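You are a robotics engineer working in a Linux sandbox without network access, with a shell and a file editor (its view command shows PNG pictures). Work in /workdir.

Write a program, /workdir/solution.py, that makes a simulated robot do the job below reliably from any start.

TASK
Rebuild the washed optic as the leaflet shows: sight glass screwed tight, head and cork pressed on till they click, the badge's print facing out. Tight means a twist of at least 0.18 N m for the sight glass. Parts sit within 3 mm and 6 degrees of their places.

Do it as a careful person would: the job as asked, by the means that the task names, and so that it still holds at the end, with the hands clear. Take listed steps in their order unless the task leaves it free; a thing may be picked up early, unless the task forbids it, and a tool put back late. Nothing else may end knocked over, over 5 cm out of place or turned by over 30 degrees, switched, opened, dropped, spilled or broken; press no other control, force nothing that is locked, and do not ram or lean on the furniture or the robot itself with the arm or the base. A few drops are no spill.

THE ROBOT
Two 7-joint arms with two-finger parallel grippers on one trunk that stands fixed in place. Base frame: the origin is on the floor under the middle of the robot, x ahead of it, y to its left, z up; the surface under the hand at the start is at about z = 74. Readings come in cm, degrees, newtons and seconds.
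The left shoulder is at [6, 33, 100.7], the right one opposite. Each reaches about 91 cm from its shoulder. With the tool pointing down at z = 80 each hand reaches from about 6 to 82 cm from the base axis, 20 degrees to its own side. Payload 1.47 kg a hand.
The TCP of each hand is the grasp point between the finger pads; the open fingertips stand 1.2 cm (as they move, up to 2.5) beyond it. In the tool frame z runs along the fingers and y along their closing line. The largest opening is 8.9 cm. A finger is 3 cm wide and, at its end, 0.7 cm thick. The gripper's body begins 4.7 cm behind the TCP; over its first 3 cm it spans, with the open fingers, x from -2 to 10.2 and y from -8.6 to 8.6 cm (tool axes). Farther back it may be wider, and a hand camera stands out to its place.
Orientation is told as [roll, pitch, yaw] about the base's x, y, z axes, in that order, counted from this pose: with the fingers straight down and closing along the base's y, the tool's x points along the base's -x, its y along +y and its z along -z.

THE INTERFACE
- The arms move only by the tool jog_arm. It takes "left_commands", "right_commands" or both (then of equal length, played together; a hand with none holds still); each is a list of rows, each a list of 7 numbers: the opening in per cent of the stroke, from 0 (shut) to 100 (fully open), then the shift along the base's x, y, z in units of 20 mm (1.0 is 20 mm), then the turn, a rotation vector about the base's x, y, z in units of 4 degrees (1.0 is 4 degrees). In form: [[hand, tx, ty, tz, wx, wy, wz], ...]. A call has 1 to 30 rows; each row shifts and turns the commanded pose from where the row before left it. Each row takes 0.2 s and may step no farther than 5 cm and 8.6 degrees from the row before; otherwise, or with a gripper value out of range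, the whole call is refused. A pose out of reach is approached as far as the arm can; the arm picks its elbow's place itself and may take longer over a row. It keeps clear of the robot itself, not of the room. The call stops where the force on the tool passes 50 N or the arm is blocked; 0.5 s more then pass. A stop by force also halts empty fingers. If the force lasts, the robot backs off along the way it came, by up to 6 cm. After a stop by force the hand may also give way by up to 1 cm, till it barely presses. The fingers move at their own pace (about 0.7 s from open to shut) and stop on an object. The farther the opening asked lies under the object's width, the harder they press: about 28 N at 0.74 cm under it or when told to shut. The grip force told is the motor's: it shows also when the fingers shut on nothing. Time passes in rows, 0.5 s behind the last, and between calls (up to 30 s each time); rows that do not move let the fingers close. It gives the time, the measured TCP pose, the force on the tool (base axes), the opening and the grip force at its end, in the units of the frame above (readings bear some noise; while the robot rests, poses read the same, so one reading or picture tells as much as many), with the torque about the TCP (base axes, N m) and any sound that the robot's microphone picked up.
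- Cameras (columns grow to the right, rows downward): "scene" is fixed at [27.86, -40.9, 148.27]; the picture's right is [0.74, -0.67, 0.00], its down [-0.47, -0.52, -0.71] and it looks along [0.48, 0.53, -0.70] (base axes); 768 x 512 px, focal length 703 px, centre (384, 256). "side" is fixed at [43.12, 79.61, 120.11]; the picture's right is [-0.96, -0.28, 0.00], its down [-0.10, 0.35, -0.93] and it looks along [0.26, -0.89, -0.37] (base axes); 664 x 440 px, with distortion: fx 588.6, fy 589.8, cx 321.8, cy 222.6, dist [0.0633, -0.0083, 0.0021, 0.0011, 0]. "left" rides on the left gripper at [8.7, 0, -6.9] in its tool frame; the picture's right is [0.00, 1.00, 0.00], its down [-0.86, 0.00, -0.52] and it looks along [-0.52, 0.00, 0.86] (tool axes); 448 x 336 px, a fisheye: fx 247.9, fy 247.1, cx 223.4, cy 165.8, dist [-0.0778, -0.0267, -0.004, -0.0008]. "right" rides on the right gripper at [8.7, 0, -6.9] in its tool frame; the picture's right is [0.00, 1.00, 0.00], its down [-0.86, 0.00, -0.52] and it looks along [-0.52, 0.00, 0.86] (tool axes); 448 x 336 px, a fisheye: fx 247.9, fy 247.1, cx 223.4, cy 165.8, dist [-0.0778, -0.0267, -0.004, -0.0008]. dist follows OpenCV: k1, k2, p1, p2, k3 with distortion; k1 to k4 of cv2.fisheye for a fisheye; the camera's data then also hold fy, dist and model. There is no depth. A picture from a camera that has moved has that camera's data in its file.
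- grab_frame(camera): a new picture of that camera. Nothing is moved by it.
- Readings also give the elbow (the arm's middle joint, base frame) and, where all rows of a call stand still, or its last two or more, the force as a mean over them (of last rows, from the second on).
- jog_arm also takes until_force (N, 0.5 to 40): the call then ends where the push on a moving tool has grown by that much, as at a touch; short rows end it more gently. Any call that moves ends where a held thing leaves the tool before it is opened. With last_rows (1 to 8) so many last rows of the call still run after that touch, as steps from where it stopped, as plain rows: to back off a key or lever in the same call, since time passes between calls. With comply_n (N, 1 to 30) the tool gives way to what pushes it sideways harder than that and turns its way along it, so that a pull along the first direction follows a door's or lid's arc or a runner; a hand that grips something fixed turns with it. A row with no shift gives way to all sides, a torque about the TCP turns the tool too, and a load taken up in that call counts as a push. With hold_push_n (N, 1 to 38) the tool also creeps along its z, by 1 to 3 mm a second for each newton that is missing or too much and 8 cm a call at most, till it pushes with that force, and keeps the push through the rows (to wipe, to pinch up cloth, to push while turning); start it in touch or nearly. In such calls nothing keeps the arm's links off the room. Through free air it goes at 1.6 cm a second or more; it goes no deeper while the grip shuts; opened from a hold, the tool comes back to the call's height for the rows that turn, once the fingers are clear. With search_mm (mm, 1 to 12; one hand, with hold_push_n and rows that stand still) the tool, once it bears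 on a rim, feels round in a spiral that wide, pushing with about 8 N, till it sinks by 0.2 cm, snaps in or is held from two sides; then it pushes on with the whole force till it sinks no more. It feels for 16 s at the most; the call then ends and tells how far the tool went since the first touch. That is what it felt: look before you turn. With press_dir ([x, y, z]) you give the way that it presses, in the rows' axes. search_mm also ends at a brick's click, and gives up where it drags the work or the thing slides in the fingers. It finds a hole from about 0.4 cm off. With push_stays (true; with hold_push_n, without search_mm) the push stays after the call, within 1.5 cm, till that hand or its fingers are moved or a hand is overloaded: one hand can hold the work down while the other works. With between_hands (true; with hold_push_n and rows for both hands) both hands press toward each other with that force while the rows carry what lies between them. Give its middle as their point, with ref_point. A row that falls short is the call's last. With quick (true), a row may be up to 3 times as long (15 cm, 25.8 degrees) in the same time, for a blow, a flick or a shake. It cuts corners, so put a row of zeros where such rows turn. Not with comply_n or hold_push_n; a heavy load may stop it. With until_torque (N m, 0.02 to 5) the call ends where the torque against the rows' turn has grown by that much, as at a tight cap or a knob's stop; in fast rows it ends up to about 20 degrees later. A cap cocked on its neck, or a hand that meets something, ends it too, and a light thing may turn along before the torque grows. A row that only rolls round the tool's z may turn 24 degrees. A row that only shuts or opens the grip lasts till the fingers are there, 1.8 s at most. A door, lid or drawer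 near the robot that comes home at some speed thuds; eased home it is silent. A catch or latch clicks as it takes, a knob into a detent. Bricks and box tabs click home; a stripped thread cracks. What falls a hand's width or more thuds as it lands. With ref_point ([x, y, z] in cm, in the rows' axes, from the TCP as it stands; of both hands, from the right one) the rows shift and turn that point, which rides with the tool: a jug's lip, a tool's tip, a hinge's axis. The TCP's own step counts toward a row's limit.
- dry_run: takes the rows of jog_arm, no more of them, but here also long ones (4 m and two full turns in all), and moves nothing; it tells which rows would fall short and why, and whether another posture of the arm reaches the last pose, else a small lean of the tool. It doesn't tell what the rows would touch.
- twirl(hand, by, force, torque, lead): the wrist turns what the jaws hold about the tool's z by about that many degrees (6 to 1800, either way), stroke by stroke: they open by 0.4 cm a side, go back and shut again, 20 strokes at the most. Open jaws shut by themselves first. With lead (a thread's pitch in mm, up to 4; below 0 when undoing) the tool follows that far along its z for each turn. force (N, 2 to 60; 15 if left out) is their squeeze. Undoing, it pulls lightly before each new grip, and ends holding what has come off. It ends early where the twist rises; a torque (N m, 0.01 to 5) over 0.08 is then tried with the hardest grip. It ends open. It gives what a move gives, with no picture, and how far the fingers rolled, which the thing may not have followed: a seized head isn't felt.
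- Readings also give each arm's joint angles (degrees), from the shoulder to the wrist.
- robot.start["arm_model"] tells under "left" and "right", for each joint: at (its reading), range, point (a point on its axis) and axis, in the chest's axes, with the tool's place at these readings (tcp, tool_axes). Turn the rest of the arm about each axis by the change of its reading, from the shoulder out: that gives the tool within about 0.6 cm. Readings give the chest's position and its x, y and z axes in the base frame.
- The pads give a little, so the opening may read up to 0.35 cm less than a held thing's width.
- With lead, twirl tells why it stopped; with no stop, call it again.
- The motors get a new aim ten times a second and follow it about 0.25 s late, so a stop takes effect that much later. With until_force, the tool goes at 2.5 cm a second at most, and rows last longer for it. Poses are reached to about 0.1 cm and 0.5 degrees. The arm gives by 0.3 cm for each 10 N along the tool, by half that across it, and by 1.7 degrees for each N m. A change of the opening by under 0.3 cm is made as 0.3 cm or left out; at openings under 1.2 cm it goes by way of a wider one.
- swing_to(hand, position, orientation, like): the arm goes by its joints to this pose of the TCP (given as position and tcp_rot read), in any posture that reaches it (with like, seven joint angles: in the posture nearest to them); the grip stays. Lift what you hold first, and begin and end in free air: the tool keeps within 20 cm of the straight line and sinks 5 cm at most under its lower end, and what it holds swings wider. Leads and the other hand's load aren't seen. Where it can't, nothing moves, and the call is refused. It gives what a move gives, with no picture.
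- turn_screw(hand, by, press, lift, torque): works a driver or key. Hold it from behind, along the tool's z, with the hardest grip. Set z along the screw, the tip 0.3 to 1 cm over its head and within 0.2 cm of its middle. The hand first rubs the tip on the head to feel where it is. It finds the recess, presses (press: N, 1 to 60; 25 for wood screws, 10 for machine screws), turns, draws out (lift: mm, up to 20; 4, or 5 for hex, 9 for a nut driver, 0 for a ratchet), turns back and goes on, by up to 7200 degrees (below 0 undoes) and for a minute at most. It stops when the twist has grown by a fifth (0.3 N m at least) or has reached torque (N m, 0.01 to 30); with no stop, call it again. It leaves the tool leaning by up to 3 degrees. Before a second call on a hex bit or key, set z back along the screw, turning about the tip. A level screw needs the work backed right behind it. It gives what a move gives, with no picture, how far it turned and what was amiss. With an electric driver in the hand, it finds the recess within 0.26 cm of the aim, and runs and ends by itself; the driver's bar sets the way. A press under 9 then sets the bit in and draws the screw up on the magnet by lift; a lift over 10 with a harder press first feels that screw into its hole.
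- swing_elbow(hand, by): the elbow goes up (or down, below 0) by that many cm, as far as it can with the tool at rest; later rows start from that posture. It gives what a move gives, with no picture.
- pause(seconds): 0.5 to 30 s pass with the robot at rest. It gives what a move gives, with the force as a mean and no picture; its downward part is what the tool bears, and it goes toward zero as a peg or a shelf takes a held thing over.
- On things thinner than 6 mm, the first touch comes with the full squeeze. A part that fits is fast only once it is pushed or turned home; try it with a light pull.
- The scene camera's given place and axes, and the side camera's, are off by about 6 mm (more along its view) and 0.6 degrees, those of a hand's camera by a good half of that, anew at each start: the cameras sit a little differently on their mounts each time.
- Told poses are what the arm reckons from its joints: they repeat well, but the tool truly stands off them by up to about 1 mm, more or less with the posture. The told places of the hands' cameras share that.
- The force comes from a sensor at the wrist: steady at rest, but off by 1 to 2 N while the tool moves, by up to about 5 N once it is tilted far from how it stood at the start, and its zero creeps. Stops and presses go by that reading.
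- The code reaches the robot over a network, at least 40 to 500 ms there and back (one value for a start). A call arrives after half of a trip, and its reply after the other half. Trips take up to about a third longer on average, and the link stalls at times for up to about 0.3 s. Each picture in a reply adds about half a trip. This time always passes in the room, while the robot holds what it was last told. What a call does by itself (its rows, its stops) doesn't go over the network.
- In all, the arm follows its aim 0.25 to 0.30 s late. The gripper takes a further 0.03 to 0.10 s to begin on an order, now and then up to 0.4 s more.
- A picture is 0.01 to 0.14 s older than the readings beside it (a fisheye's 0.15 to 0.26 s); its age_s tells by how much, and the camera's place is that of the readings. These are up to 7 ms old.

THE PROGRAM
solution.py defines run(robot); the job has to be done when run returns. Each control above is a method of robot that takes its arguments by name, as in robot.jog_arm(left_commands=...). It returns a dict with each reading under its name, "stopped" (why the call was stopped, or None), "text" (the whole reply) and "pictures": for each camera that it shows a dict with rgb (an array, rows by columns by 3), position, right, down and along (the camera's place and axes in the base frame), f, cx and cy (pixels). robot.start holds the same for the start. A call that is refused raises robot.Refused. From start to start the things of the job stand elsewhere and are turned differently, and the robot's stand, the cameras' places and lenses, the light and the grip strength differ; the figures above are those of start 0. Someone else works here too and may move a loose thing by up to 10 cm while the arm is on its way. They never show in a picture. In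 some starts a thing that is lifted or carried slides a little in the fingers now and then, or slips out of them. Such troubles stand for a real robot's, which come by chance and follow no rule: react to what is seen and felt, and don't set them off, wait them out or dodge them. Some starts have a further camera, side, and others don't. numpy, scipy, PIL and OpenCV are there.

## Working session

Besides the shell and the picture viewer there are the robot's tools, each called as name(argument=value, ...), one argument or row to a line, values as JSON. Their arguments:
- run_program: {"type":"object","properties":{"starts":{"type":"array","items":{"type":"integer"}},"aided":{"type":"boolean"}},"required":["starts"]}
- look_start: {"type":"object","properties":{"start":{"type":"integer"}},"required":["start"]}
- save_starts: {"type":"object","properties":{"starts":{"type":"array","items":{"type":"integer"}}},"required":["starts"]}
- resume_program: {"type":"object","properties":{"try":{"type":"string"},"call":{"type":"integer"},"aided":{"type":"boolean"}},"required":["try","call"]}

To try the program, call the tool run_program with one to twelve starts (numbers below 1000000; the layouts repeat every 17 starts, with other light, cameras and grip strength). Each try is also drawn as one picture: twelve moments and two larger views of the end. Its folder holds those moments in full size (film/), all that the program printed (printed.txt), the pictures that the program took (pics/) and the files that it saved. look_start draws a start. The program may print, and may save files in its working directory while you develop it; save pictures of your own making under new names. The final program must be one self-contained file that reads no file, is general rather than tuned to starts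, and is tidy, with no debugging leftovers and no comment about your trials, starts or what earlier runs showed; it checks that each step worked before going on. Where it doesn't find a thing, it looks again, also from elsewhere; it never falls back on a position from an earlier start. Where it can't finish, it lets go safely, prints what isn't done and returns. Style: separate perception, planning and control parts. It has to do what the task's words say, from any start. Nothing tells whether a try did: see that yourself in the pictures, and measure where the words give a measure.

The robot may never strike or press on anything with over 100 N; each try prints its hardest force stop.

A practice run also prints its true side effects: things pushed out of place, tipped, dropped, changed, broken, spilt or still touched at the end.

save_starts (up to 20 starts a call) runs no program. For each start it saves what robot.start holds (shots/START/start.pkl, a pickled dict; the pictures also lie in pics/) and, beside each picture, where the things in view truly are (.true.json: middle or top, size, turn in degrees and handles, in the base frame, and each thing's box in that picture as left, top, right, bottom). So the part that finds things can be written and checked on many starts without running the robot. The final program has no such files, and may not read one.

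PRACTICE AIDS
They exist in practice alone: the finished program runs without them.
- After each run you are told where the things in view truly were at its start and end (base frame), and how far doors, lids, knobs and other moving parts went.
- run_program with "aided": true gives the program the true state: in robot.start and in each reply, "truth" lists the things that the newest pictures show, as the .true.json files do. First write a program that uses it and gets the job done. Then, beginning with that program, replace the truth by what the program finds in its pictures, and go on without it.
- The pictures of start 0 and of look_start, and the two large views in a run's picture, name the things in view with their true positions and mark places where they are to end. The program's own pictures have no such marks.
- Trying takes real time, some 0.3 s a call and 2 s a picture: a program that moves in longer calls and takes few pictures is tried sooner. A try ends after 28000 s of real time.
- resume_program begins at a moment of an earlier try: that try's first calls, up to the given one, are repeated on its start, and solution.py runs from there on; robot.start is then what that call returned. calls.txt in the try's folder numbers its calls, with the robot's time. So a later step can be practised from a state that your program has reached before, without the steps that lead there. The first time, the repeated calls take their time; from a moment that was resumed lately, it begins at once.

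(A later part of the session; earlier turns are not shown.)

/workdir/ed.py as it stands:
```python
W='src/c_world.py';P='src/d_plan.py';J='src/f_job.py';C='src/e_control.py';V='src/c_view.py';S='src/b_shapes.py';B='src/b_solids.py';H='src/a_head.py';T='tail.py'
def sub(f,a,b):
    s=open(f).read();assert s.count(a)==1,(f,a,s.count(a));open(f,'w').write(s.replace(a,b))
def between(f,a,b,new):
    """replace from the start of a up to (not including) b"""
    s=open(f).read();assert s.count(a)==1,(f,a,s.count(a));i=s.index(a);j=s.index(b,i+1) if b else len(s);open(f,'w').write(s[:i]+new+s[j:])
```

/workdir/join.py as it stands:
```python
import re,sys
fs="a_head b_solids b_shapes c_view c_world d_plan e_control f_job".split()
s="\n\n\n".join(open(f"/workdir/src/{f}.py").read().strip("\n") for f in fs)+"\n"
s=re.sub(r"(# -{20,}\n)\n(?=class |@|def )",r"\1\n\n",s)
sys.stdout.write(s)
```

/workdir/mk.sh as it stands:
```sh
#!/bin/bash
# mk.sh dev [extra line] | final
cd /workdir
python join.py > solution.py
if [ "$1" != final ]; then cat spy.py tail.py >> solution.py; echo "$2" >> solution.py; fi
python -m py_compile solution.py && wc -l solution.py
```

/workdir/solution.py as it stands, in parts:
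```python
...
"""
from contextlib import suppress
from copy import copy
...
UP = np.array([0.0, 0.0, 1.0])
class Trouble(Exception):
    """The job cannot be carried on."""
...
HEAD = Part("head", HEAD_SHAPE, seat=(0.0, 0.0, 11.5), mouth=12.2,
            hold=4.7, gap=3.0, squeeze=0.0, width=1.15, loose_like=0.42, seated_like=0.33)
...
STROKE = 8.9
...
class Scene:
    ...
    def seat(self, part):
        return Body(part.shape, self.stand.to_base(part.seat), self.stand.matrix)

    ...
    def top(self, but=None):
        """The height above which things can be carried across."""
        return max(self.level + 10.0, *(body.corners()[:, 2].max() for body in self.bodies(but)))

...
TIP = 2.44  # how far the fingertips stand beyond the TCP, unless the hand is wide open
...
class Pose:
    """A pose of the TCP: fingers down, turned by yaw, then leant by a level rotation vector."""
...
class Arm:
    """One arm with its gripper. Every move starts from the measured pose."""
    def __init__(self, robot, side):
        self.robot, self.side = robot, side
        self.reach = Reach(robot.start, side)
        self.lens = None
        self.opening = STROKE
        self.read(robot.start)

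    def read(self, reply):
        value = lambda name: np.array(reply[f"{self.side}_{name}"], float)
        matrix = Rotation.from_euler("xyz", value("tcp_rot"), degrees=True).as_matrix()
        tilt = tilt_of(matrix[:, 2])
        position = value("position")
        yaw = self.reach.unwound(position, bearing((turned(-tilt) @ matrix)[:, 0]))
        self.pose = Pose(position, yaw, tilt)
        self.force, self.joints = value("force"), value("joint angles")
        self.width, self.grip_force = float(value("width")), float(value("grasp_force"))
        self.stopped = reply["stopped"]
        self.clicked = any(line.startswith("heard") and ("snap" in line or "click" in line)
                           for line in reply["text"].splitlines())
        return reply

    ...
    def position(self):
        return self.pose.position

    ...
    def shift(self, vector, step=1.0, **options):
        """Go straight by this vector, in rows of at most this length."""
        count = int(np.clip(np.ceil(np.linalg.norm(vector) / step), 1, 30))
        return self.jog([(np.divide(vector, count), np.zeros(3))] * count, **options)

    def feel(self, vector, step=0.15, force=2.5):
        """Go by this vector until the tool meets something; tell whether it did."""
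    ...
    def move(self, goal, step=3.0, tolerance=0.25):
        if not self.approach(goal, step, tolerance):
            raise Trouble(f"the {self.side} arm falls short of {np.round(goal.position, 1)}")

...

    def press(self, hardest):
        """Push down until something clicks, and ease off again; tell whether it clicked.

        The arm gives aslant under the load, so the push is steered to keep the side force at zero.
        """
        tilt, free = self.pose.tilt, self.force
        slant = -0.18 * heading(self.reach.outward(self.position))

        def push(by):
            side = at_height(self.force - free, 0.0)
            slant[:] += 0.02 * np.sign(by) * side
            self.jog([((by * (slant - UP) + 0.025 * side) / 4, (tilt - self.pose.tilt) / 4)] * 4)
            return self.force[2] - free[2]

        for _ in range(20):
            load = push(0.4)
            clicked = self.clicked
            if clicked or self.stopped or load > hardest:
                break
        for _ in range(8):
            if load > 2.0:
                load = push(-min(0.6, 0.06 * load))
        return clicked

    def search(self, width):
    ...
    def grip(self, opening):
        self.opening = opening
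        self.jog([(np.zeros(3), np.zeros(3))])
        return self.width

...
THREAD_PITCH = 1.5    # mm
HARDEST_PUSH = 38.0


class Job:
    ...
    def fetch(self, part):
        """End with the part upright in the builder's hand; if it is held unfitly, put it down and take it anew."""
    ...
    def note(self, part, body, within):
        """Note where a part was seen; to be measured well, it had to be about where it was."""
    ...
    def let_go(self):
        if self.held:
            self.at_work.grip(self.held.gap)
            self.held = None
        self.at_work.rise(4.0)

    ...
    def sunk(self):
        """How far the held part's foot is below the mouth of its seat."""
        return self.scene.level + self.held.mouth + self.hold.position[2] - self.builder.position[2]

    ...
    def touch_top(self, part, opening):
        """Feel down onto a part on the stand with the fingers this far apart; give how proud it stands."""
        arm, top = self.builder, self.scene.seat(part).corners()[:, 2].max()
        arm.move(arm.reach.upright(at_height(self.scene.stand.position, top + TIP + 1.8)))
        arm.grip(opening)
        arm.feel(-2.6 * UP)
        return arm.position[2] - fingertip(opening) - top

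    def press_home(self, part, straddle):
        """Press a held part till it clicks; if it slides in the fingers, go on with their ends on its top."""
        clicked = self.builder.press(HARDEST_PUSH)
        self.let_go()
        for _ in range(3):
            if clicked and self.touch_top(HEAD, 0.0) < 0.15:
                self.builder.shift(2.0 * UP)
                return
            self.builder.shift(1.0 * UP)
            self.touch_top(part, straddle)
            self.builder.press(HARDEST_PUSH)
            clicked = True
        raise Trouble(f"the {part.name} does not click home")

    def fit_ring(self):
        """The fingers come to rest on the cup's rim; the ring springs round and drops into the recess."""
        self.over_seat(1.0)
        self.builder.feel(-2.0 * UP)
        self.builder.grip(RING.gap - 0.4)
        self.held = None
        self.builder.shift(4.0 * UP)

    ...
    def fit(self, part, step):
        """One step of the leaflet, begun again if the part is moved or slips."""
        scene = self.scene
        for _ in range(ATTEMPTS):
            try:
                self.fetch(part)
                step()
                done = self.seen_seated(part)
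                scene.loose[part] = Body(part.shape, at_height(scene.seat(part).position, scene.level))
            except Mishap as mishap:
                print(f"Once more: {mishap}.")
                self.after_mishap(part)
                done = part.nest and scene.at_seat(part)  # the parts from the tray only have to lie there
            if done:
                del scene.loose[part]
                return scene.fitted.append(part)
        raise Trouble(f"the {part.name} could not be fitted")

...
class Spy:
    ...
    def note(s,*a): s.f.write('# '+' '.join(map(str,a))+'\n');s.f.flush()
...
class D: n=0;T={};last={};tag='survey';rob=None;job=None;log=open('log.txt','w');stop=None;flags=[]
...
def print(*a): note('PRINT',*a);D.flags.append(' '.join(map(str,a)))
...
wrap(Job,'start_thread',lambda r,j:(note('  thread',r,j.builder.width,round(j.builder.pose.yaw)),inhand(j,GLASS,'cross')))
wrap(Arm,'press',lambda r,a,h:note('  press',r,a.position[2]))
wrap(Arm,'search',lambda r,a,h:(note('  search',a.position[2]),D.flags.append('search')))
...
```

```bash
cd /workdir && awk '/STEP cork/{c=1} /STEP badge/{c=0} c' runs/062_start68/calls.log | tail -42 | cut -c1-200; echo; grep -l "heard: pop" runs/*/calls.log; grep -h -o "heard: [a-z ,]*" runs/*/calls.log | sort | uniq -c
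```

```text
306 669s l jog_ 5r g1.00 d[0.0,0.0,12.84] t[0.0,0.0,0.0]  -> [48.05,-8.04,95.19] [-0.1,0.2,0.1] F[0.1,0.1,-0.4] w1.99 g25.8 
307 672s l jog_ 7r g1.00 d[13.45,16.04,-0.14] t[0.0,0.0,0.0]  -> [61.49,7.86,95.1] [-0.2,0.1,0.0] F[0.2,-0.9,0.5] w1.99 g26.0 
308 674s l jog_ 5r g1.00 d[0.01,0.14,-0.55] t[0.0,0.0,0.0]  -> [61.6,8.09,94.59] [-0.1,0.1,0.1] F[0.4,0.1,0.1] w1.99 g26.8 
309 675s l jog_ 5r g1.00 d[-0.1,-0.09,-0.4] t[0.0,0.0,0.0]  -> [61.45,8.02,94.17] [-0.1,0.1,0.1] F[0.4,-0.1,0.3] w1.99 g27.0 
310 678s l jog_ 18r g1.00 d[0.0,0.0,-2.07] t[0.0,0.0,0.0] {'until_force': 2.0} -> [61.48,8.0,93.14] [-0.1,0.1,0.1] F[0.0,-0.1,0.2] w1.99 g26.7 ['stopped in row 12 (lef']
#   blocked [0. 0.] [-0.03 -0.01 -1.41]
311 680s l jog_ 2r g1.00 d[0.0,0.0,1.01] t[0.0,0.0,0.0]  -> [61.45,7.98,94.16] [-0.1,0.1,0.1] F[0.4,0.0,0.1] w1.99 g26.6 
312 682s l jog_ 5r g1.00 d[0.1,0.03,-0.4] t[0.0,0.0,0.0]  -> [61.56,8.04,93.81] [-0.1,0.1,0.1] F[0.3,-0.2,0.0] w1.99 g26.4 
313 684s l jog_ 15r g1.00 d[0.0,0.0,-1.71] t[0.0,0.0,0.0] {'until_force': 2.0} -> [61.56,8.04,93.21] [-0.1,0.1,0.1] F[-0.2,-0.2,0.3] w1.99 g27.0 ['stopped in row 8 (left']
#   blocked [0.05 0.  ] [ 0.05  0.03 -1.34]
314 685s l jog_ 1r g1.00 d[0.0,0.0,0.94] t[0.0,0.0,0.0]  -> [61.51,8.05,94.13] [-0.1,0.1,0.1] F[0.0,-0.2,0.4] w1.99 g26.7 
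315 687s l jog_ 5r g1.00 d[-0.09,-0.05,-0.4] t[0.0,0.0,0.0]  -> [61.46,8.01,93.81] [-0.1,0.1,0.1] F[0.0,-0.2,0.4] w1.99 g25.8 
316 691s l jog_ 15r g1.00 d[0.0,0.0,-1.71] t[0.0,0.0,0.0] {'until_force': 2.0} -> [61.47,7.98,92.04] [-0.1,0.1,0.1] F[0.1,0.0,0.3] w1.99 g27.1 
317 693s l jog_ 4r g1.00 d[-0.07,0.03,-0.4] t[0.0,0.0,0.0]  -> [61.42,8.0,91.8] [-0.2,-0.1,0.1] F[2.0,-0.9,0.8] w1.99 g26.3 
318 694s l jog_ 4r g1.00 d[-0.0,-0.0,-0.4] t[0.1,0.2,0.0]  -> [61.43,8.02,91.39] [-0.2,-0.1,0.2] F[2.8,-0.6,1.7] w1.99 g26.2 
319 696s l jog_ 4r g1.00 d[0.04,0.0,-0.4] t[0.1,0.2,0.0]  -> [61.47,8.04,90.91] [0.1,0.5,0.1] F[1.9,-1.0,-0.2] w1.99 g26.2 
320 698s l jog_ 4r g1.00 d[0.03,-0.02,-0.4] t[-0.2,-0.4,0.0]  -> [61.46,8.0,90.85] [-0.2,-0.2,0.1] F[-0.4,0.5,4.6] w1.99 g26.4 
321 699s l jog_ 4r g1.00 d[-0.03,0.03,-0.4] t[0.1,0.3,0.0]  -> [61.51,7.99,90.83] [-0.1,0.1,0.1] F[-2.0,0.7,10.0] w1.99 g25.9 
322 701s l jog_ 4r g1.00 d[-0.09,0.04,-0.4] t[0.0,0.0,0.0]  -> [61.53,7.98,90.79] [-0.2,-0.2,0.1] F[-1.5,1.1,14.9] w1.99 g26.3 
323 703s l jog_ 4r g1.00 d[-0.09,0.06,-0.4] t[0.1,0.3,0.0]  -> [61.52,7.99,90.78] [-0.3,-0.5,0.1] F[-1.6,1.2,19.7] w1.99 g25.4 
324 705s l jog_ 4r g1.00 d[-0.1,0.07,-0.4] t[0.2,0.6,0.0]  -> [61.55,7.98,90.77] [-0.3,0.1,0.2] F[-0.1,1.1,22.9] w1.99 g25.9 
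325 706s l jog_ 4r g1.00 d[-0.07,0.07,-0.4] t[0.2,0.0,0.0]  -> [61.55,8.01,90.57] [-0.4,-0.1,0.2] F[-0.9,0.3,26.6] w1.99 g26.8 
326 708s l jog_ 4r g1.00 d[-0.1,0.06,-0.4] t[0.3,0.2,0.0]  -> [61.52,8.0,90.3] [-0.1,-0.2,0.3] F[1.2,-0.8,27.4] w1.99 g27.9 
327 710s l jog_ 4r g1.00 d[-0.03,0.02,-0.4] t[-0.0,0.3,0.0]  -> [61.49,7.98,89.93] [0.0,0.2,0.3] F[0.6,-0.3,28.2] w2.04 g27.8 
328 711s l jog_ 4r g1.00 d[-0.05,0.03,-0.4] t[-0.1,-0.1,0.0]  -> [61.46,8.03,89.69] [0.0,0.0,0.3] F[0.4,-0.5,29.9] w2.07 g28.4 
329 713s l jog_ 4r g1.00 d[-0.05,0.02,-0.4] t[-0.1,0.1,0.0]  -> [61.51,8.02,89.64] [0.0,0.0,0.4] F[-1.6,0.7,34.9] w2.07 g27.8 ['heard: snap']
330 715s l jog_ 4r g1.00 d[0.02,-0.03,0.6] t[-0.1,0.1,0.0]  -> [61.51,8.03,89.64] [-0.2,0.0,0.1] F[2.7,-2.4,25.6] w2.07 g27.9 
331 716s l jog_ 4r g1.00 d[0.16,-0.13,0.6] t[0.1,0.1,0.0]  -> [61.53,8.03,89.64] [-0.2,0.3,0.1] F[2.3,-1.8,18.3] w2.07 g27.9 
332 718s l jog_ 4r g1.00 d[0.18,-0.14,0.6] t[0.1,-0.2,0.0]  -> [61.54,8.02,89.64] [0.0,0.7,0.1] F[1.8,-1.1,11.0] w2.07 g28.2 
333 720s l jog_ 4r g1.00 d[0.18,-0.14,0.6] t[-0.1,-0.6,0.0]  -> [61.55,8.01,89.66] [0.2,0.8,0.1] F[-1.6,0.6,14.1] w2.07 g28.1 ['heard: pop']
334 722s l jog_ 4r g1.00 d[0.08,-0.09,0.6] t[-0.3,-0.7,0.0]  -> [61.51,8.05,89.82] [0.1,0.3,0.2] F[1.7,-0.5,-0.7] w2.07 g27.8 
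#   press True 89.82
335 723s l jog_ 1r g3.60 d[0.0,0.0,0.0] t[0.0,0.0,0.0]  -> [61.48,7.99,89.93] [0.1,0.3,0.2] F[0.0,-0.1,0.4] w3.61 g0.1 
336 725s l jog_ 4r g3.60 d[0.0,0.0,4.0] t[0.0,0.0,0.0]  -> [61.47,7.91,93.89] [0.1,0.2,0.2] F[0.1,-0.1,0.1] w3.61 g0.0 
337 726s l jog_ 1r g3.60 d[0.02,0.09,0.23] t[0.0,0.0,0.0]  -> [61.47,8.05,94.06] [0.1,0.3,0.2] F[-0.4,-0.2,0.2] w3.61 g0.1 
338 727s l jog_ 1r g0.00 d[0.0,0.0,0.0] t[0.0,0.0,0.0]  -> [61.47,8.05,94.1] [0.1,0.2,0.2] F[-0.3,-0.2,0.3] w0.0 g22.5 
339 731s l jog_ 18r g0.00 d[0.0,0.0,-2.6] t[0.0,0.0,0.0] {'until_force': 2.5} -> [61.48,8.05,92.33] [0.1,0.3,0.2] F[0.2,-0.5,0.3] w0.0 g23.1 ['stopped in row 15 (lef']
#   top head -0.01
340 732s l jog_ 2r g0.00 d[0.0,0.0,2.0] t[0.0,0.0,0.0]  -> [61.47,8.08,94.28] [0.1,0.3,0.2] F[-0.2,0.0,-0.2] w0.0 g22.8 
341 734s l jog_ 1r g8.90 d[0.02,-0.08,0.04] t[0.0,0.0,0.0]  -> [61.52,8.0,94.33] [0.1,0.2,0.2] F[0.3,-0.3,0.2] w8.88 g0.2 
342 734s l grab {'camera': 'left'} ->  
#   seated True 0.55 None

runs/062_start68/calls.log
      1 heard: pop
    117 heard: snap
      6 heard: thud
```

```bash
cd /workdir && awk '/STEP cork/{c=1} /STEP badge/{c=0} c' runs/062_start76/calls.log | tail -42 | cut -c1-200
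```

```text
243 501s r jog_ 4r g1.00 d[-0.08,-0.03,-0.4] t[-0.2,0.2,0.0]  -> [56.52,-11.93,90.68] [-0.1,-0.1,0.0] F[-2.2,-1.4,15.2] w2.04 g27.7 
244 502s r jog_ 4r g1.00 d[-0.1,-0.05,-0.4] t[0.0,0.1,0.0]  -> [56.52,-11.94,90.67] [0.0,-0.3,0.0] F[-4.5,-1.6,21.3] w2.04 g28.0 
245 504s r jog_ 4r g1.00 d[-0.19,-0.07,-0.4] t[-0.1,0.3,0.0]  -> [56.52,-11.95,90.67] [0.1,-0.5,-0.1] F[-3.5,-1.7,25.8] w2.04 g28.0 
246 505s r jog_ 4r g1.00 d[-0.19,-0.09,-0.4] t[-0.2,0.5,0.0]  -> [56.52,-11.95,90.65] [0.0,-0.4,-0.2] F[-0.6,-1.0,28.2] w2.04 g27.5 
247 507s r jog_ 4r g1.00 d[-0.11,-0.08,-0.4] t[-0.1,0.4,0.0]  -> [56.48,-11.96,90.17] [-0.2,0.2,-0.2] F[1.5,1.0,27.1] w2.11 g27.6 
248 508s r jog_ 4r g1.00 d[-0.05,-0.02,-0.4] t[0.1,-0.2,0.0]  -> [56.36,-12.0,89.67] [0.2,-0.3,-0.3] F[0.3,0.5,26.1] w2.11 g27.7 
249 510s r jog_ 4r g1.00 d[-0.07,-0.03,-0.4] t[-0.3,0.3,0.0]  -> [56.36,-11.98,89.67] [-0.1,-0.3,-0.2] F[-0.3,0.6,31.0] w2.11 g27.9 
250 511s r jog_ 4r g1.00 d[-0.09,-0.02,-0.4] t[0.0,0.3,0.0]  -> [56.37,-11.98,89.67] [-0.2,0.0,-0.2] F[-1.7,-1.1,36.8] w2.11 g27.2 
251 513s r jog_ 4r g1.00 d[-0.13,-0.07,-0.4] t[0.1,-0.0,0.0]  -> [56.36,-11.99,89.66] [0.2,-0.2,-0.2] F[-2.2,-0.7,42.3] w2.11 g28.1 
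252 514s r jog_ 4r g1.00 d[0.08,0.04,0.6] t[-0.3,0.2,0.0]  -> [56.38,-11.98,89.67] [-0.1,0.2,-0.2] F[1.9,0.2,32.7] w2.11 g27.8 
253 516s r jog_ 4r g1.00 d[0.21,0.06,0.6] t[-0.0,-0.2,0.0]  -> [56.4,-11.97,89.68] [-0.3,0.6,-0.2] F[1.7,0.8,24.8] w2.11 g27.9 
254 517s r jog_ 4r g1.00 d[0.23,0.09,0.6] t[0.2,-0.6,0.0]  -> [56.39,-11.98,89.69] [-0.1,0.4,-0.2] F[1.8,1.6,16.6] w2.11 g28.0 
255 519s r jog_ 4r g1.00 d[0.26,0.13,0.6] t[-0.0,-0.4,0.0]  -> [56.4,-11.97,89.7] [-0.3,0.7,-0.2] F[-1.1,0.8,10.6] w2.11 g27.3 
256 520s r jog_ 4r g1.00 d[0.18,0.12,0.6] t[0.2,-0.7,0.0]  -> [56.39,-11.96,89.72] [-0.6,0.4,-0.2] F[-1.5,-0.6,4.5] w2.11 g27.9 
257 523s r jog_ 4r g1.00 d[0.05,0.02,0.25] t[0.5,-0.4,0.0]  -> [56.38,-11.92,89.76] [-0.2,-0.1,-0.2] F[-2.9,-0.3,0.7] w2.11 g28.0 
#   press False 89.76
258 525s r jog_ 1r g3.60 d[0.0,0.0,0.0] t[0.0,0.0,0.0]  -> [56.42,-11.94,89.77] [-0.3,-0.1,-0.2] F[-0.5,0.1,0.3] w3.59 g0.1 
259 526s r jog_ 4r g3.60 d[0.0,0.0,4.0] t[0.0,0.0,0.0]  -> [56.43,-11.9,93.77] [-0.2,-0.1,-0.2] F[-0.5,0.0,0.3] w3.59 g0.1 
260 527s r jog_ 1r g3.60 d[0.0,0.0,1.0] t[0.0,0.0,0.0]  -> [56.39,-11.93,94.79] [-0.2,-0.1,-0.2] F[-0.3,0.1,0.2] w3.59 g0.0 
261 528s r jog_ 1r g3.60 d[0.12,-0.05,-0.94] t[0.0,0.0,0.0]  -> [56.61,-11.94,93.88] [-0.2,-0.1,-0.2] F[-0.4,0.3,0.3] w3.59 g0.2 
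262 529s r jog_ 1r g1.40 d[0.0,0.0,0.0] t[0.0,0.0,0.0]  -> [56.5,-11.94,93.87] [-0.2,-0.1,-0.2] F[-0.7,-0.1,0.5] w1.41 g0.1 
263 533s r jog_ 18r g1.40 d[0.0,0.0,-2.6] t[0.0,0.0,0.0] {'until_force': 2.5} -> [56.58,-11.97,92.26] [-0.2,-0.1,-0.2] F[-0.6,0.1,1.1] w1.41 g0.0 ['stopped in row 14 (rig']
#   top cork 0.15
264 534s r jog_ 4r g1.40 d[-0.07,-0.03,-0.4] t[0.0,0.0,0.0]  -> [56.57,-11.97,92.25] [-0.1,-0.4,-0.2] F[-0.2,0.3,6.1] w1.41 g0.5 
265 536s r jog_ 4r g1.40 d[-0.05,-0.02,-0.4] t[-0.1,0.3,0.0]  -> [56.63,-11.96,92.23] [-0.1,-0.2,-0.2] F[-1.9,-0.6,11.5] w1.41 g0.0 
266 537s r jog_ 4r g1.40 d[-0.11,-0.05,-0.4] t[-0.1,0.1,0.0]  -> [56.62,-11.95,92.22] [0.0,-0.6,-0.2] F[-0.8,-0.6,16.2] w1.41 g0.4 
267 538s r jog_ 4r g1.40 d[-0.08,-0.05,-0.4] t[-0.2,0.5,0.0]  -> [56.63,-11.93,92.21] [-0.2,-0.3,-0.1] F[-1.9,-0.1,20.5] w1.41 g0.2 
268 540s r jog_ 4r g1.40 d[-0.12,-0.04,-0.4] t[0.0,0.2,0.0]  -> [56.63,-11.9,92.19] [-0.2,-0.1,-0.1] F[-1.7,-0.2,25.5] w1.44 g1.6 
269 542s r jog_ 4r g1.40 d[-0.12,-0.05,-0.4] t[-0.0,0.0,0.0]  -> [56.59,-11.94,92.09] [-0.2,-0.3,-0.1] F[-2.7,-0.7,30.3] w1.48 g1.5 ['heard: snap']
270 543s r jog_ 4r g1.40 d[0.06,0.03,0.6] t[0.0,0.2,0.0]  -> [56.59,-11.94,92.1] [-0.2,-0.2,-0.1] F[1.4,0.3,22.2] w1.44 g0.9 
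271 544s r jog_ 4r g1.40 d[0.19,0.06,0.6] t[0.0,0.1,0.0]  -> [56.61,-11.95,92.11] [-0.1,0.3,0.0] F[0.9,0.7,15.0] w1.41 g0.3 
272 546s r jog_ 4r g1.40 d[0.2,0.08,0.6] t[-0.1,-0.4,0.0]  -> [56.63,-11.94,92.12] [-0.2,0.8,0.0] F[0.6,1.3,7.5] w1.41 g0.0 
273 548s r jog_ 4r g1.40 d[0.14,0.08,0.38] t[-0.0,-0.9,0.0]  -> [56.6,-11.92,92.14] [-0.5,0.0,0.0] F[-1.0,-0.2,3.0] w1.37 g0.1 
#   press True 92.14
274 548s r jog_ 1r g1.40 d[-0.09,-0.06,1.98] t[0.0,0.0,0.0]  -> [56.46,-12.05,93.89] [-0.5,0.1,0.0] F[-0.4,0.1,0.3] w1.41 g0.1 
275 550s r jog_ 1r g0.00 d[0.0,0.0,0.0] t[0.0,0.0,0.0]  -> [56.5,-12.06,94.05] [-0.5,0.0,0.0] F[-0.2,-0.1,0.5] w0.0 g22.5 
276 553s r jog_ 18r g0.00 d[0.0,0.0,-2.6] t[0.0,0.0,0.0] {'until_force': 2.5} -> [56.55,-12.01,92.35] [-0.5,0.1,0.0] F[-0.8,-0.2,1.2] w0.0 g22.8 ['stopped in row 14 (rig']
#   top head 0.01
277 554s r jog_ 2r g0.00 d[0.0,0.0,2.0] t[0.0,0.0,0.0]  -> [56.5,-12.07,94.31] [-0.5,0.1,0.0] F[-0.5,0.0,0.3] w0.0 g22.3 
278 556s r jog_ 1r g8.90 d[0.01,0.09,0.01] t[0.0,0.0,0.0]  -> [56.53,-11.93,94.32] [-0.5,0.1,0.0] F[-0.3,0.0,0.5] w8.88 g0.2 
279 556s l grab {'camera': 'right'} ->  
#   seated True 0.58 None
```

```bash
cd /workdir && for f in runs/*/calls.log; do awk '/# STEP/{s=$3 $4} /heard:/{match($0,/heard: [a-z]*/); print s, substr($0,RSTART,RLENGTH)}' $f; done | sort | uniq -c; grep -H "press False\|top cork" runs/*/calls.log | cut -c1-100; grep -h "top head" runs/*/calls.log | awk '{print $4}' | sort -n | uniq -c | tr '\n' ';'; echo; tail -8 runs/061_start76/calls.txt
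cp final_v1.py solution.py; cat >> solution.py <<'E'


def run(robot):
    arm = Arm(robot, "left")
    arm.opening = 1.4
    arm.grip(1.4)
    arm.move(Pose(np.array([61.5, 8.0, 93.9])), tolerance=0.1)
    for k in range(2):
        arm.feel(-2.6 * UP)
        print("touch", arm.position)
        print("click", arm.press(38), arm.position)
        arm.shift(1.5 * UP)
E
```

```text
     11  heard: snap
      4  heard: thud
      1 cork heard: pop
     52 cork heard: snap
      2 cork heard: thud
     54 head heard: snap
runs/022_start12/calls.log:#   press False 90.14
runs/022_start12/calls.log:#   press False 92.58
runs/022_start8/calls.log:#   press False 90.4
runs/062_start76/calls.log:#   press False 89.76
runs/062_start76/calls.log:#   top cork 0.15
      1 -0.05;      3 -0.04;     11 -0.03;     14 -0.02;     14 -0.01;      2 -0.0;      8 0.0;     11 0.01;      1 0.02;      6 0.03;      1 0.05;      1 0.06;
378 711.1 s jog_arm
379 712.2 s jog_arm
380 713.3 s jog_arm
381 713.4 s grab_frame
382 715.6 s jog_arm
383 716.9 s jog_arm
384 717.8 s jog_arm
385 721.0 s jog_arm
```

resume_program(
  try="062_start68",
  call=340,
  aided=false,
)

```text
start 68: the program ran to its end; ended at 788 s after 31 calls; force stops 0; side effects: none; picture: runs/063_start68/film.png
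truly, at the start (base frame, cm): sealing ring middle [63.5, 26.2, 77.2], turned 91.0 degrees; valve spindle middle [69.5, 20.0, 78.3], turned 90.0 degrees; coil spring middle [63.7, 20.0, 77.7], turned 90.0 degrees; measure badge middle [69.5, 25.6, 76.2], turned -90.0 degrees; sight glass middle [65.2, -12.3, 76.1], turned -94.0 degrees; optic head middle [73.6, 8.0, 76.2], turned -17.0 degrees; cork sleeve middle [80.1, 3.7, 75.2], turned 122.0 degrees; tasting glass middle [58.0, -20.5, 77.5], turned 90.0 degrees; tasting glass middle [66.8, -20.5, 77.5], turned 90.0 degrees; thumb nut middle [62.0, 55.0, 91.2], turned -90.0 degrees; tasting glass middle [75.6, -20.5, 77.5], turned 90.0 degrees; red miniature middle [75.5, -29.0, 79.3], turned -90.0 degrees
truly, at the end (base frame, cm): sealing ring middle [61.6, 7.9, 81.8], turned -16.0 degrees; valve spindle middle [61.5, 8.0, 82.1], turned 85.0 degrees; coil spring middle [61.6, 7.9, 83.5], turned 87.0 degrees; measure badge middle [69.5, 25.6, 76.2], turned -90.0 degrees; sight glass middle [61.5, 8.0, 84.1], turned -15.0 degrees; optic head middle [61.5, 8.0, 87.7], turned -57.0 degrees; cork sleeve middle [61.5, 8.0, 88.4], turned 109.0 degrees; tasting glass middle [58.0, -20.5, 77.5], turned 90.0 degrees; tasting glass middle [66.8, -20.5, 77.5], turned 90.0 degrees; leaflet middle [94.4, 11.4, 87.3], turned -89.0 degrees; tasting glass middle [75.6, -20.5, 77.5], turned 90.0 degrees; scrap tray middle [76.5, 41.0, 75.3], turned -90.0 degrees; red miniature middle [75.5, -29.0, 79.3], turned -90.0 degrees
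touch [61.58  7.97 92.24]
click True [61.58  8.02 92.1 ]
touch [61.55  8.09 92.17]
click False [61.61  8.   92.12]
```

```bash
cd /workdir && awk '$1>=275 && $1<=356{printf "%s:%.1f%s ", $1, $2-p, ($4=="jog_arm"?"":$4)} {p=$2}' runs/061_start76/calls.txt; echo; echo; for f in runs/0[3-6]*/calls.log; do awk -v f=$f '/# STEP/{s=$3} /heard: snap/{match($0,/-> \[[^]]*\]/); p=substr($0,RSTART,RLENGTH); match($0,/F\[[^]]*\] w[0-9.]* g[0-9.]*/); split(p,a,","); q=substr($0,RSTART,RLENGTH); split(q,b,","); if(s=="cork") printf "%s %s; ", a[3], b[3]}' $f; done; echo; echo;  for f in runs/0[3-6]*/calls.log; do awk -v f=$f '/# STEP/{s=$3} /heard: snap/{match($0,/-> \[[^]]*\]/); p=substr($0,RSTART,RLENGTH); match($0,/F\[[^]]*\]/); split(p,a,","); q=substr($0,RSTART,RLENGTH); split(q,b,","); if(s=="head") printf "%s %s; ", a[3], b[3]}' $f; done; echo; grep -B14 "press False 92.58" runs/022_start12/calls.log | cut -c1-170
```

```text
275:3.5 276:1.7 277:2.7 278:1.5 279:1.5 280:1.5 281:1.5 282:1.5 283:1.5 284:1.6 285:1.4 286:1.5 287:1.5 288:1.2 289:1.5 290:0.9 291:1.3 292:3.7 293:1.2 294:1.5 295:0.1grab_frame 296:3.4 297:1.5 298:0.1grab_frame 299:1.6 300:3.3 301:2.4 302:0.1grab_frame 303:1.8 304:2.8 305:1.5 306:1.7 307:2.3 308:1.1 309:1.5 310:1.5 311:1.7 312:1.9 313:1.7 314:1.7 315:4.3 316:1.5 317:1.5 318:1.5 319:1.5 320:1.5 321:1.6 322:1.5 323:1.5 324:1.5 325:1.6 326:1.5 327:1.5 328:1.5 329:1.5 330:1.5 331:1.6 332:1.5 333:1.5 334:1.1 335:1.5 336:0.9 337:1.3 338:3.7 339:1.2 340:1.5 341:0.1grab_frame 342:3.6 343:1.1 344:1.5 345:0.1grab_frame 346:1.4 347:1.1 348:3.3 349:1.1 350:1.5 351:0.1grab_frame 352:1.1 353:1.7 354:0.9 355:2.5 356:1.7 

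90.69] 9.4] w2.04 g28.0; 90.66] 21.4] w2.05 g27.3; 90.5] 24.5] w2.03 g25.9; 90.71] 13.3] w2.04 g26.2; 90.51] 20.1] w2.05 g27.7; 90.57] 23.1] w1.97 g24.5; 90.69] 25.0] w1.95 g25.7; 90.59] 19.2] w2.05 g27.2; 90.47] 26.7] w1.94 g26.8; 90.61] 20.2] w2.0 g24.7; 90.55] 15.1] w2.04 g27.1; 90.54] 24.7] w2.08 g27.2; 90.56] 20.8] w2.03 g25.1; 90.57] 18.4] w1.95 g26.8; 90.58] 22.7] w1.99 g23.5; 90.71] 23.0] w1.96 g27.2; 90.63] 13.8] w2.05 g26.5; 90.55] 25.2] w2.06 g25.3; 90.64] 21.6] w2.04 g26.2; 90.63] 20.4] w1.99 g27.6; 90.6] 14.6] w2.03 g28.2; 90.73] 13.6] w2.04 g25.3; 90.42] 19.0] w1.99 g27.8; 90.61] 21.6] w2.05 g27.8; 90.62] 17.4] w1.99 g25.4; 90.64] 15.4] w2.0 g24.7; 89.64] 34.9] w2.07 g27.8; 92.09] 30.3] w1.48 g1.5; 

90.32] 25.5]; 90.3] 24.2]; 90.28] 15.4]; 90.39] 17.1]; 90.11] 23.2]; 90.16] 22.1]; 90.11] 24.1]; 90.14] 19.6]; 89.95] 27.2]; 90.05] 24.7]; 90.12] 19.4]; 90.28] 22.3]; 90.1] 19.2]; 90.25] 18.1]; 90.19] 14.7]; 90.23] 20.4]; 90.19] 24.9]; 89.92] 26.1]; 90.11] 24.7]; 90.13] 20.6]; 90.27] 17.8]; 90.0] 24.2]; 90.31] 19.8]; 89.85] 18.5]; 90.07] 22.0]; 89.94] 24.4]; 90.31] 16.6]; 90.21] 14.0]; 90.12] 20.7]; 
207 398s l jog_ 4r g0.00 d[-0.09,0.04,-0.4] t[-0.1,0.4,0.0]  -> [61.48,-1.95,92.61] [-0.1,0.4,0.2] F[-0.7,1.2,14.7] w0.0 g22.4 
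208 399s l jog_ 4r g0.00 d[-0.09,0.05,-0.4] t[0.3,0.1,0.0]  -> [61.47,-1.97,92.6] [-0.1,0.1,0.2] F[-0.5,1.3,18.9] w0.0 g21.7 
209 401s l jog_ 4r g0.00 d[-0.09,0.05,-0.4] t[0.3,0.4,0.0]  -> [61.46,-1.99,92.59] [0.1,0.2,0.2] F[-0.2,1.7,23.7] w0.0 g21.9 
210 402s l jog_ 4r g0.00 d[-0.09,0.07,-0.4] t[0.1,0.3,0.0]  -> [61.47,-1.99,92.59] [0.3,0.4,0.3] F[0.7,1.4,27.2] w0.0 g22.2 
211 404s l jog_ 4r g0.00 d[-0.06,0.07,-0.4] t[-0.1,0.1,0.0]  -> [61.47,-1.98,92.58] [0.1,0.2,0.3] F[0.6,0.7,31.4] w0.0 g22.3 
212 405s l jog_ 4r g0.00 d[-0.06,0.05,-0.4] t[0.1,0.3,0.0]  -> [61.52,-1.96,92.56] [-0.5,0.3,0.1] F[0.5,1.0,36.0] w0.0 g21.9 
213 406s l jog_ 4r g0.00 d[-0.06,0.05,-0.4] t[0.7,0.2,0.0]  -> [61.54,-2.0,92.55] [0.4,0.3,0.2] F[0.6,1.2,41.0] w0.0 g22.0 
214 408s l jog_ 4r g0.00 d[0.12,-0.07,0.6] t[-0.2,0.2,0.0]  -> [61.56,-2.0,92.55] [0.5,0.6,0.2] F[1.5,-0.3,33.6] w0.0 g22.1 
215 409s l jog_ 4r g0.00 d[0.16,-0.12,0.6] t[-0.3,-0.1,0.0]  -> [61.6,-2.0,92.55] [0.3,1.2,0.3] F[0.9,0.7,26.9] w0.0 g22.1 
216 410s l jog_ 4r g0.00 d[0.15,-0.1,0.6] t[-0.1,-0.7,0.0]  -> [61.59,-2.01,92.56] [0.4,0.8,0.1] F[-1.1,1.3,20.7] w0.0 g22.0 
217 412s l jog_ 4r g0.00 d[0.09,-0.08,0.6] t[-0.2,-0.3,0.0]  -> [61.59,-2.02,92.56] [0.7,0.7,0.1] F[-0.7,0.6,13.5] w0.0 g21.7 
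218 413s l jog_ 4r g0.00 d[0.09,-0.1,0.6] t[-0.5,-0.2,0.0]  -> [61.6,-2.01,92.57] [0.3,0.9,0.1] F[0.3,0.3,6.2] w0.0 g21.7 
219 414s l jog_ 4r g0.00 d[0.07,-0.07,0.34] t[-0.1,-0.4,0.0]  -> [61.6,-2.01,92.57] [0.3,0.9,0.2] F[-0.5,0.9,3.4] w0.0 g21.7 
220 416s l jog_ 4r g0.00 d[0.01,-0.03,0.17] t[-0.1,-0.4,0.0]  -> [61.58,-2.02,92.58] [0.5,0.2,0.2] F[-0.4,0.5,2.5] w0.0 g22.6 
#   press False 92.58
```

```bash
cd /workdir && python - <<'E'
from ed import *
sub(H,'from contextlib import suppress','import re\nfrom contextlib import suppress')
sub(C,'''        self.opening = STROKE
        self.read(robot.start)''','''        self.opening = STROKE
        self.latched = False  # whether a push fit was heard to click, and not to pop off since
        self.read(robot.start)''')
sub(C,'''        self.clicked = any(line.startswith("heard") and ("snap" in line or "click" in line)
                           for line in reply["text"].splitlines())
''','''        heard = " ".join(line for line in reply["text"].splitlines() if line.startswith("heard"))
        for sound in re.findall(r"\\b(snap|click|pop)", heard):
            self.latched = sound != "pop"
''')
sub(C,'''    def press(self, hardest):
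        """Push down until something clicks, and ease off again; tell whether it clicked.
''','''    def press(self, hardest, farthest):
        """Push down, no harder and no farther than this, until a fit clicks, and ease off again.
''')
sub(C,'''        tilt, free = self.pose.tilt, self.force
''','''        tilt, free, lowest = self.pose.tilt, self.force, self.position[2] - farthest
''')
sub(C,'''            clicked = self.clicked
            if clicked or self.stopped or load > hardest:
''','''            if self.latched or self.stopped or load > hardest or self.position[2] < lowest:
''')
sub(C,'''        return clicked
''','')
sub(J,'''HARDEST_PUSH = 38.0
''','''HARDEST_PUSH = 38.0
SLIDE = 0.25          # pressing this far past a part's seat, the fingers are sliding along it
''')
s=open(J).read()
a=s.index('    def press_home(');b=s.index('    def fit_ring(')
s=s[:a]+'''    def press_home(self, part, straddle):
        """Press a held part till it clicks; if it slides in the fingers or pops off, press with their ends on top."""
        arm = self.builder
        arm.press(HARDEST_PUSH, part.mouth - part.seat[2] - self.sunk() + SLIDE)
        self.let_go()
        for _ in range(4):
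            if not arm.latched:
                arm.press(HARDEST_PUSH, self.touch_top(part, straddle) + SLIDE)
            home = self.touch_top(HEAD, 0.0) < 0.15
            arm.shift(2.0 * UP)
            if home and arm.latched:
                return
            arm.latched = False
        raise Trouble(f"the {part.name} does not click home")

'''+s[b:]
open(J,'w').write(s)
sub(J,'''                self.fetch(part)
                step()''','''                self.fetch(part)
                self.builder.latched = False
                step()''')
sub(J,'''top + TIP + 1.8)))
        arm.grip(opening)''','''top + TIP + 1.8)), tolerance=0.12)
        arm.grip(opening)''')
sub(T,"lambda r,a,h:note('  press',r,a.position[2])","lambda r,a,h,f:(note('  press',a.latched,a.position[2]),D.flags.append(f'{D.tag} {a.latched} {a.position[2]:.2f}'))")
E
./mk.sh dev '
_p=Arm.press
Arm.press=lambda s,h,f:_p(s,4.0 if s.position[2]<92.1 or s.grip_force>20 and s.width>1 else h,f)
'; grep -n "latched\|clicked" solution.py | cut -c1-130; awk 'length>120' src/*
```

```text
1925 solution.py
1189:        self.latched = False  # whether a push fit was heard to click, and not to pop off since
1204:            self.latched = sound != "pop"
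1283:            if self.latched or self.stopped or load > hardest or self.position[2] < lowest:
1672:            if not arm.latched:
1676:            if home and arm.latched:
1678:            arm.latched = False
1777:                self.builder.latched = False
1906:wrap(Arm,'press',lambda r,a,h,f:(note('  press',a.latched,a.position[2]),D.flags.append(f'{D.tag} {a.latched} {a.position[2]:
```

run_program(
  starts=[68,76,71,72],
  aided=true,
)

```text
start 68: the program ran to its end; ended at 841 s after 408 calls; force stops 0; side effects: none; picture: runs/064_start68/film.png
truly, at the start (base frame, cm): sealing ring middle [63.5, 26.2, 77.2], turned 91.0 degrees; valve spindle middle [69.5, 20.0, 78.3], turned 90.0 degrees; coil spring middle [63.7, 20.0, 77.7], turned 90.0 degrees; measure badge middle [69.5, 25.6, 76.2], turned -90.0 degrees; sight glass middle [65.2, -12.3, 76.1], turned -94.0 degrees; optic head middle [73.6, 8.0, 76.2], turned -17.0 degrees; cork sleeve middle [80.1, 3.7, 75.2], turned 122.0 degrees; tasting glass middle [58.0, -20.5, 77.5], turned 90.0 degrees; tasting glass middle [66.8, -20.5, 77.5], turned 90.0 degrees; thumb nut middle [62.0, 55.0, 91.2], turned -90.0 degrees; tasting glass middle [75.6, -20.5, 77.5], turned 90.0 degrees; red miniature middle [75.5, -29.0, 79.3], turned -90.0 degrees
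truly, at the end (base frame, cm): sealing ring middle [61.5, 7.9, 81.8], turned -27.0 degrees; valve spindle middle [61.5, 8.0, 82.1], turned 85.0 degrees; coil spring middle [61.4, 8.0, 83.5], turned 88.0 degrees; measure badge middle [56.9, 8.0, 81.7], turned -90.0 degrees; sight glass middle [61.5, 8.0, 84.1], turned 158.0 degrees; optic head middle [61.5, 8.0, 87.7], turned -57.0 degrees; cork sleeve middle [61.5, 8.0, 88.4], turned 111.0 degrees; thumb nut middle [62.0, 55.0, 91.2], turned -90.0 degrees; top cover middle [62.0, 60.0, 90.5], turned -90.0 degrees; thumb nut middle [62.0, 65.0, 91.2], turned -90.0 degrees; steel barrel middle [62.0, 60.0, 83.7], turned -90.0 degrees; piston middle [62.0, 60.0, 87.6], turned -90.0 degrees
841s taps {} ['Once more: the fingers have missed the sight glass.', 'Once more: the sight glass has been moved.', 'head False 90.67', 'head True 92.42', 'cork False 90.78', 'cork True 92.12', 'The optic is rebuilt.']

start 76: the program ran to its end; ended at 735 s after 396 calls; force stops 0; side effects: none; picture: runs/064_start76/film.png
truly, at the start (base frame, cm): sealing ring middle [58.7, 6.8, 77.1], turned 79.0 degrees; valve spindle middle [64.5, 0.0, 78.3], turned 90.0 degrees; coil spring middle [58.7, 0.0, 77.7], turned 90.0 degrees; measure badge middle [64.5, 5.6, 76.2], turned -90.0 degrees; sight glass middle [67.8, -5.4, 76.1], turned 64.0 degrees; optic head middle [68.1, -15.6, 76.2], turned 18.0 degrees; cork sleeve middle [51.0, -3.4, 75.2], turned 94.0 degrees; thumb nut middle [57.0, 35.0, 91.2], turned -90.0 degrees; tasting glass middle [53.0, -40.5, 77.5], turned 90.0 degrees; top cover middle [57.0, 40.0, 90.5], turned -90.0 degrees; tasting glass middle [61.8, -40.5, 77.5], turned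 90.0 degrees; thumb nut middle [57.0, 45.0, 91.2], turned -90.0 degrees; steel barrel middle [57.0, 40.0, 83.7], turned -90.0 degrees; piston middle [57.0, 40.0, 87.6], turned -90.0 degrees
truly, at the end (base frame, cm): sealing ring middle [56.6, -11.9, 81.8], turned 171.0 degrees; valve spindle middle [56.5, -12.0, 82.1], turned 90.0 degrees; coil spring middle [56.5, -11.9, 83.5], turned 90.0 degrees; measure badge middle [64.5, 5.6, 76.2], turned -90.0 degrees; sight glass middle [56.5, -12.0, 84.1], turned 98.0 degrees; optic head middle [56.5, -12.0, 87.7], turned 107.0 degrees; cork sleeve middle [56.5, -12.0, 88.4], turned 137.0 degrees; thumb nut middle [57.0, 45.0, 91.2], turned -90.0 degrees; top cover middle [57.0, 40.0, 90.5], turned -90.0 degrees; thumb nut middle [57.0, 35.0, 91.2], turned -90.0 degrees; steel barrel middle [57.0, 40.0, 83.7], turned -90.0 degrees; piston middle [57.0, 40.0, 87.6], turned -90.0 degrees; tasting glass middle [53.0, -40.5, 77.5], turned 90.0 degrees; valve cage middle [57.0, 40.0, 78.7], turned -90.0 degrees
735s taps {} ['head False 90.86', 'head True 92.43', 'cork False 90.73', 'cork False 92.25', 'cork True 92.11', 'Once more: a part has left the fingers.', 'Once more: the cork has been moved.', 'Once more: the cork has been moved.', 'Once more: the cork has been moved.', 'Once more: the cork has been moved.', 'Once more: the cork has been moved.', 'Once more: the fingers have missed the cork.', 'Once more: the fingers have missed the cork.', 'Once more: the cork has been moved.', 'Once more: the cork has been moved.', 'Stopped: the cork could not be fitted. Not fitted: cork, badge.']

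start 71: the program ran to its end; ended at 758 s after 439 calls; force stops 0; side effects: none; picture: runs/064_start71/film.png
truly, at the start (base frame, cm): sealing ring middle [68.7, 20.8, 77.2], turned 90.0 degrees; valve spindle middle [74.5, 15.0, 78.3], turned 90.0 degrees; coil spring middle [68.7, 15.0, 77.7], turned 90.0 degrees; measure badge middle [74.5, 20.6, 76.2], turned -90.0 degrees; sight glass middle [60.4, -4.8, 76.1], turned 44.0 degrees; optic head middle [78.2, -1.1, 76.2], turned -165.0 degrees; cork sleeve middle [66.5, -13.8, 75.2], turned -28.0 degrees; thumb nut middle [67.0, 60.0, 91.2], turned -90.0 degrees; top cover middle [67.0, 55.0, 90.5], turned -90.0 degrees; thumb nut middle [67.0, 50.0, 91.2], turned -90.0 degrees; steel barrel middle [67.0, 55.0, 83.7], turned -90.0 degrees; piston middle [67.0, 55.0, 87.6], turned -90.0 degrees; tasting glass middle [63.0, -25.5, 77.5], turned 90.0 degrees
truly, at the end (base frame, cm): sealing ring middle [66.5, 2.9, 81.8], turned 80.0 degrees; valve spindle middle [66.5, 3.0, 82.1], turned 78.0 degrees; coil spring middle [66.5, 3.0, 83.5], turned 90.0 degrees; measure badge middle [61.9, 2.9, 81.7], turned -90.0 degrees; sight glass middle [66.5, 3.0, 84.1], turned 49.0 degrees; optic head middle [66.5, 3.0, 87.7], turned 16.0 degrees; cork sleeve middle [66.5, 3.0, 88.4], turned -38.0 degrees; thumb nut middle [67.0, 50.0, 91.2], turned -90.0 degrees; thumb nut middle [67.0, 60.0, 91.2], turned -90.0 degrees; top cover middle [67.0, 55.0, 90.5], turned -90.0 degrees
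758s taps {'cork': 5, 'badge': 3} ['Once more: the fingers have missed the sight glass.', 'Once more: the sight glass has been moved.', 'SLID sight glass [ 0.08 -0.17  0.51]', 'head False 90.90', 'head True 92.42', 'cork False 90.97', 'cork True 92.23', 'search', 'The optic is rebuilt.']

start 72: the program ran to its end; ended at 706 s after 368 calls; force stops 0; side effects: none; picture: runs/064_start72/film.png
truly, at the start (base frame, cm): sealing ring middle [63.7, 10.8, 77.2], turned 90.0 degrees; valve spindle middle [69.5, 5.0, 78.3], turned 90.0 degrees; coil spring middle [63.7, 5.0, 77.7], turned 90.0 degrees; measure badge middle [69.5, 10.6, 76.2], turned -90.0 degrees; sight glass middle [54.3, -14.2, 76.1], turned 51.0 degrees; optic head middle [66.7, 17.8, 76.2], turned -55.0 degrees; cork sleeve middle [78.8, 1.0, 75.2], turned 121.0 degrees; thumb nut middle [62.0, 40.0, 91.2], turned -90.0 degrees; top cover middle [62.0, 45.0, 90.5], turned -90.0 degrees; thumb nut middle [62.0, 50.0, 91.2], turned -90.0 degrees; tasting glass middle [58.0, -35.5, 77.5], turned 90.0 degrees; steel barrel middle [62.0, 45.0, 83.7], turned -90.0 degrees; piston middle [62.0, 45.0, 87.6], turned -90.0 degrees; valve cage middle [62.0, 45.0, 78.7], turned -90.0 degrees; tasting glass middle [66.8, -35.5, 77.5], turned 90.0 degrees; scrap tray middle [76.5, 26.0, 75.3], turned -90.0 degrees
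truly, at the end (base frame, cm): sealing ring middle [61.5, -6.9, 81.8], turned 89.0 degrees; valve spindle middle [61.5, -7.0, 82.1], turned 90.0 degrees; coil spring middle [61.5, -7.0, 83.5], turned 90.0 degrees; measure badge middle [56.9, -7.0, 81.7], turned -90.0 degrees; sight glass middle [61.5, -7.0, 84.1], turned 47.0 degrees; optic head middle [61.5, -7.0, 87.7], turned -130.0 degrees; cork sleeve middle [61.5, -7.0, 88.4], turned 131.0 degrees; thumb nut middle [62.0, 50.0, 91.2], turned -90.0 degrees; top cover middle [62.0, 45.0, 90.5], turned -90.0 degrees; thumb nut middle [62.0, 40.0, 91.2], turned -90.0 degrees; steel barrel middle [62.0, 45.0, 83.7], turned -90.0 degrees; piston middle [62.0, 45.0, 87.6], turned -90.0 degrees
706s taps {'badge': 2} ['Once more: the sight glass has been moved.', 'Once more: the sight glass has been moved.', 'head False 90.85', 'head True 92.35', 'cork False 90.70', 'cork True 92.11', 'The optic is rebuilt.']
```

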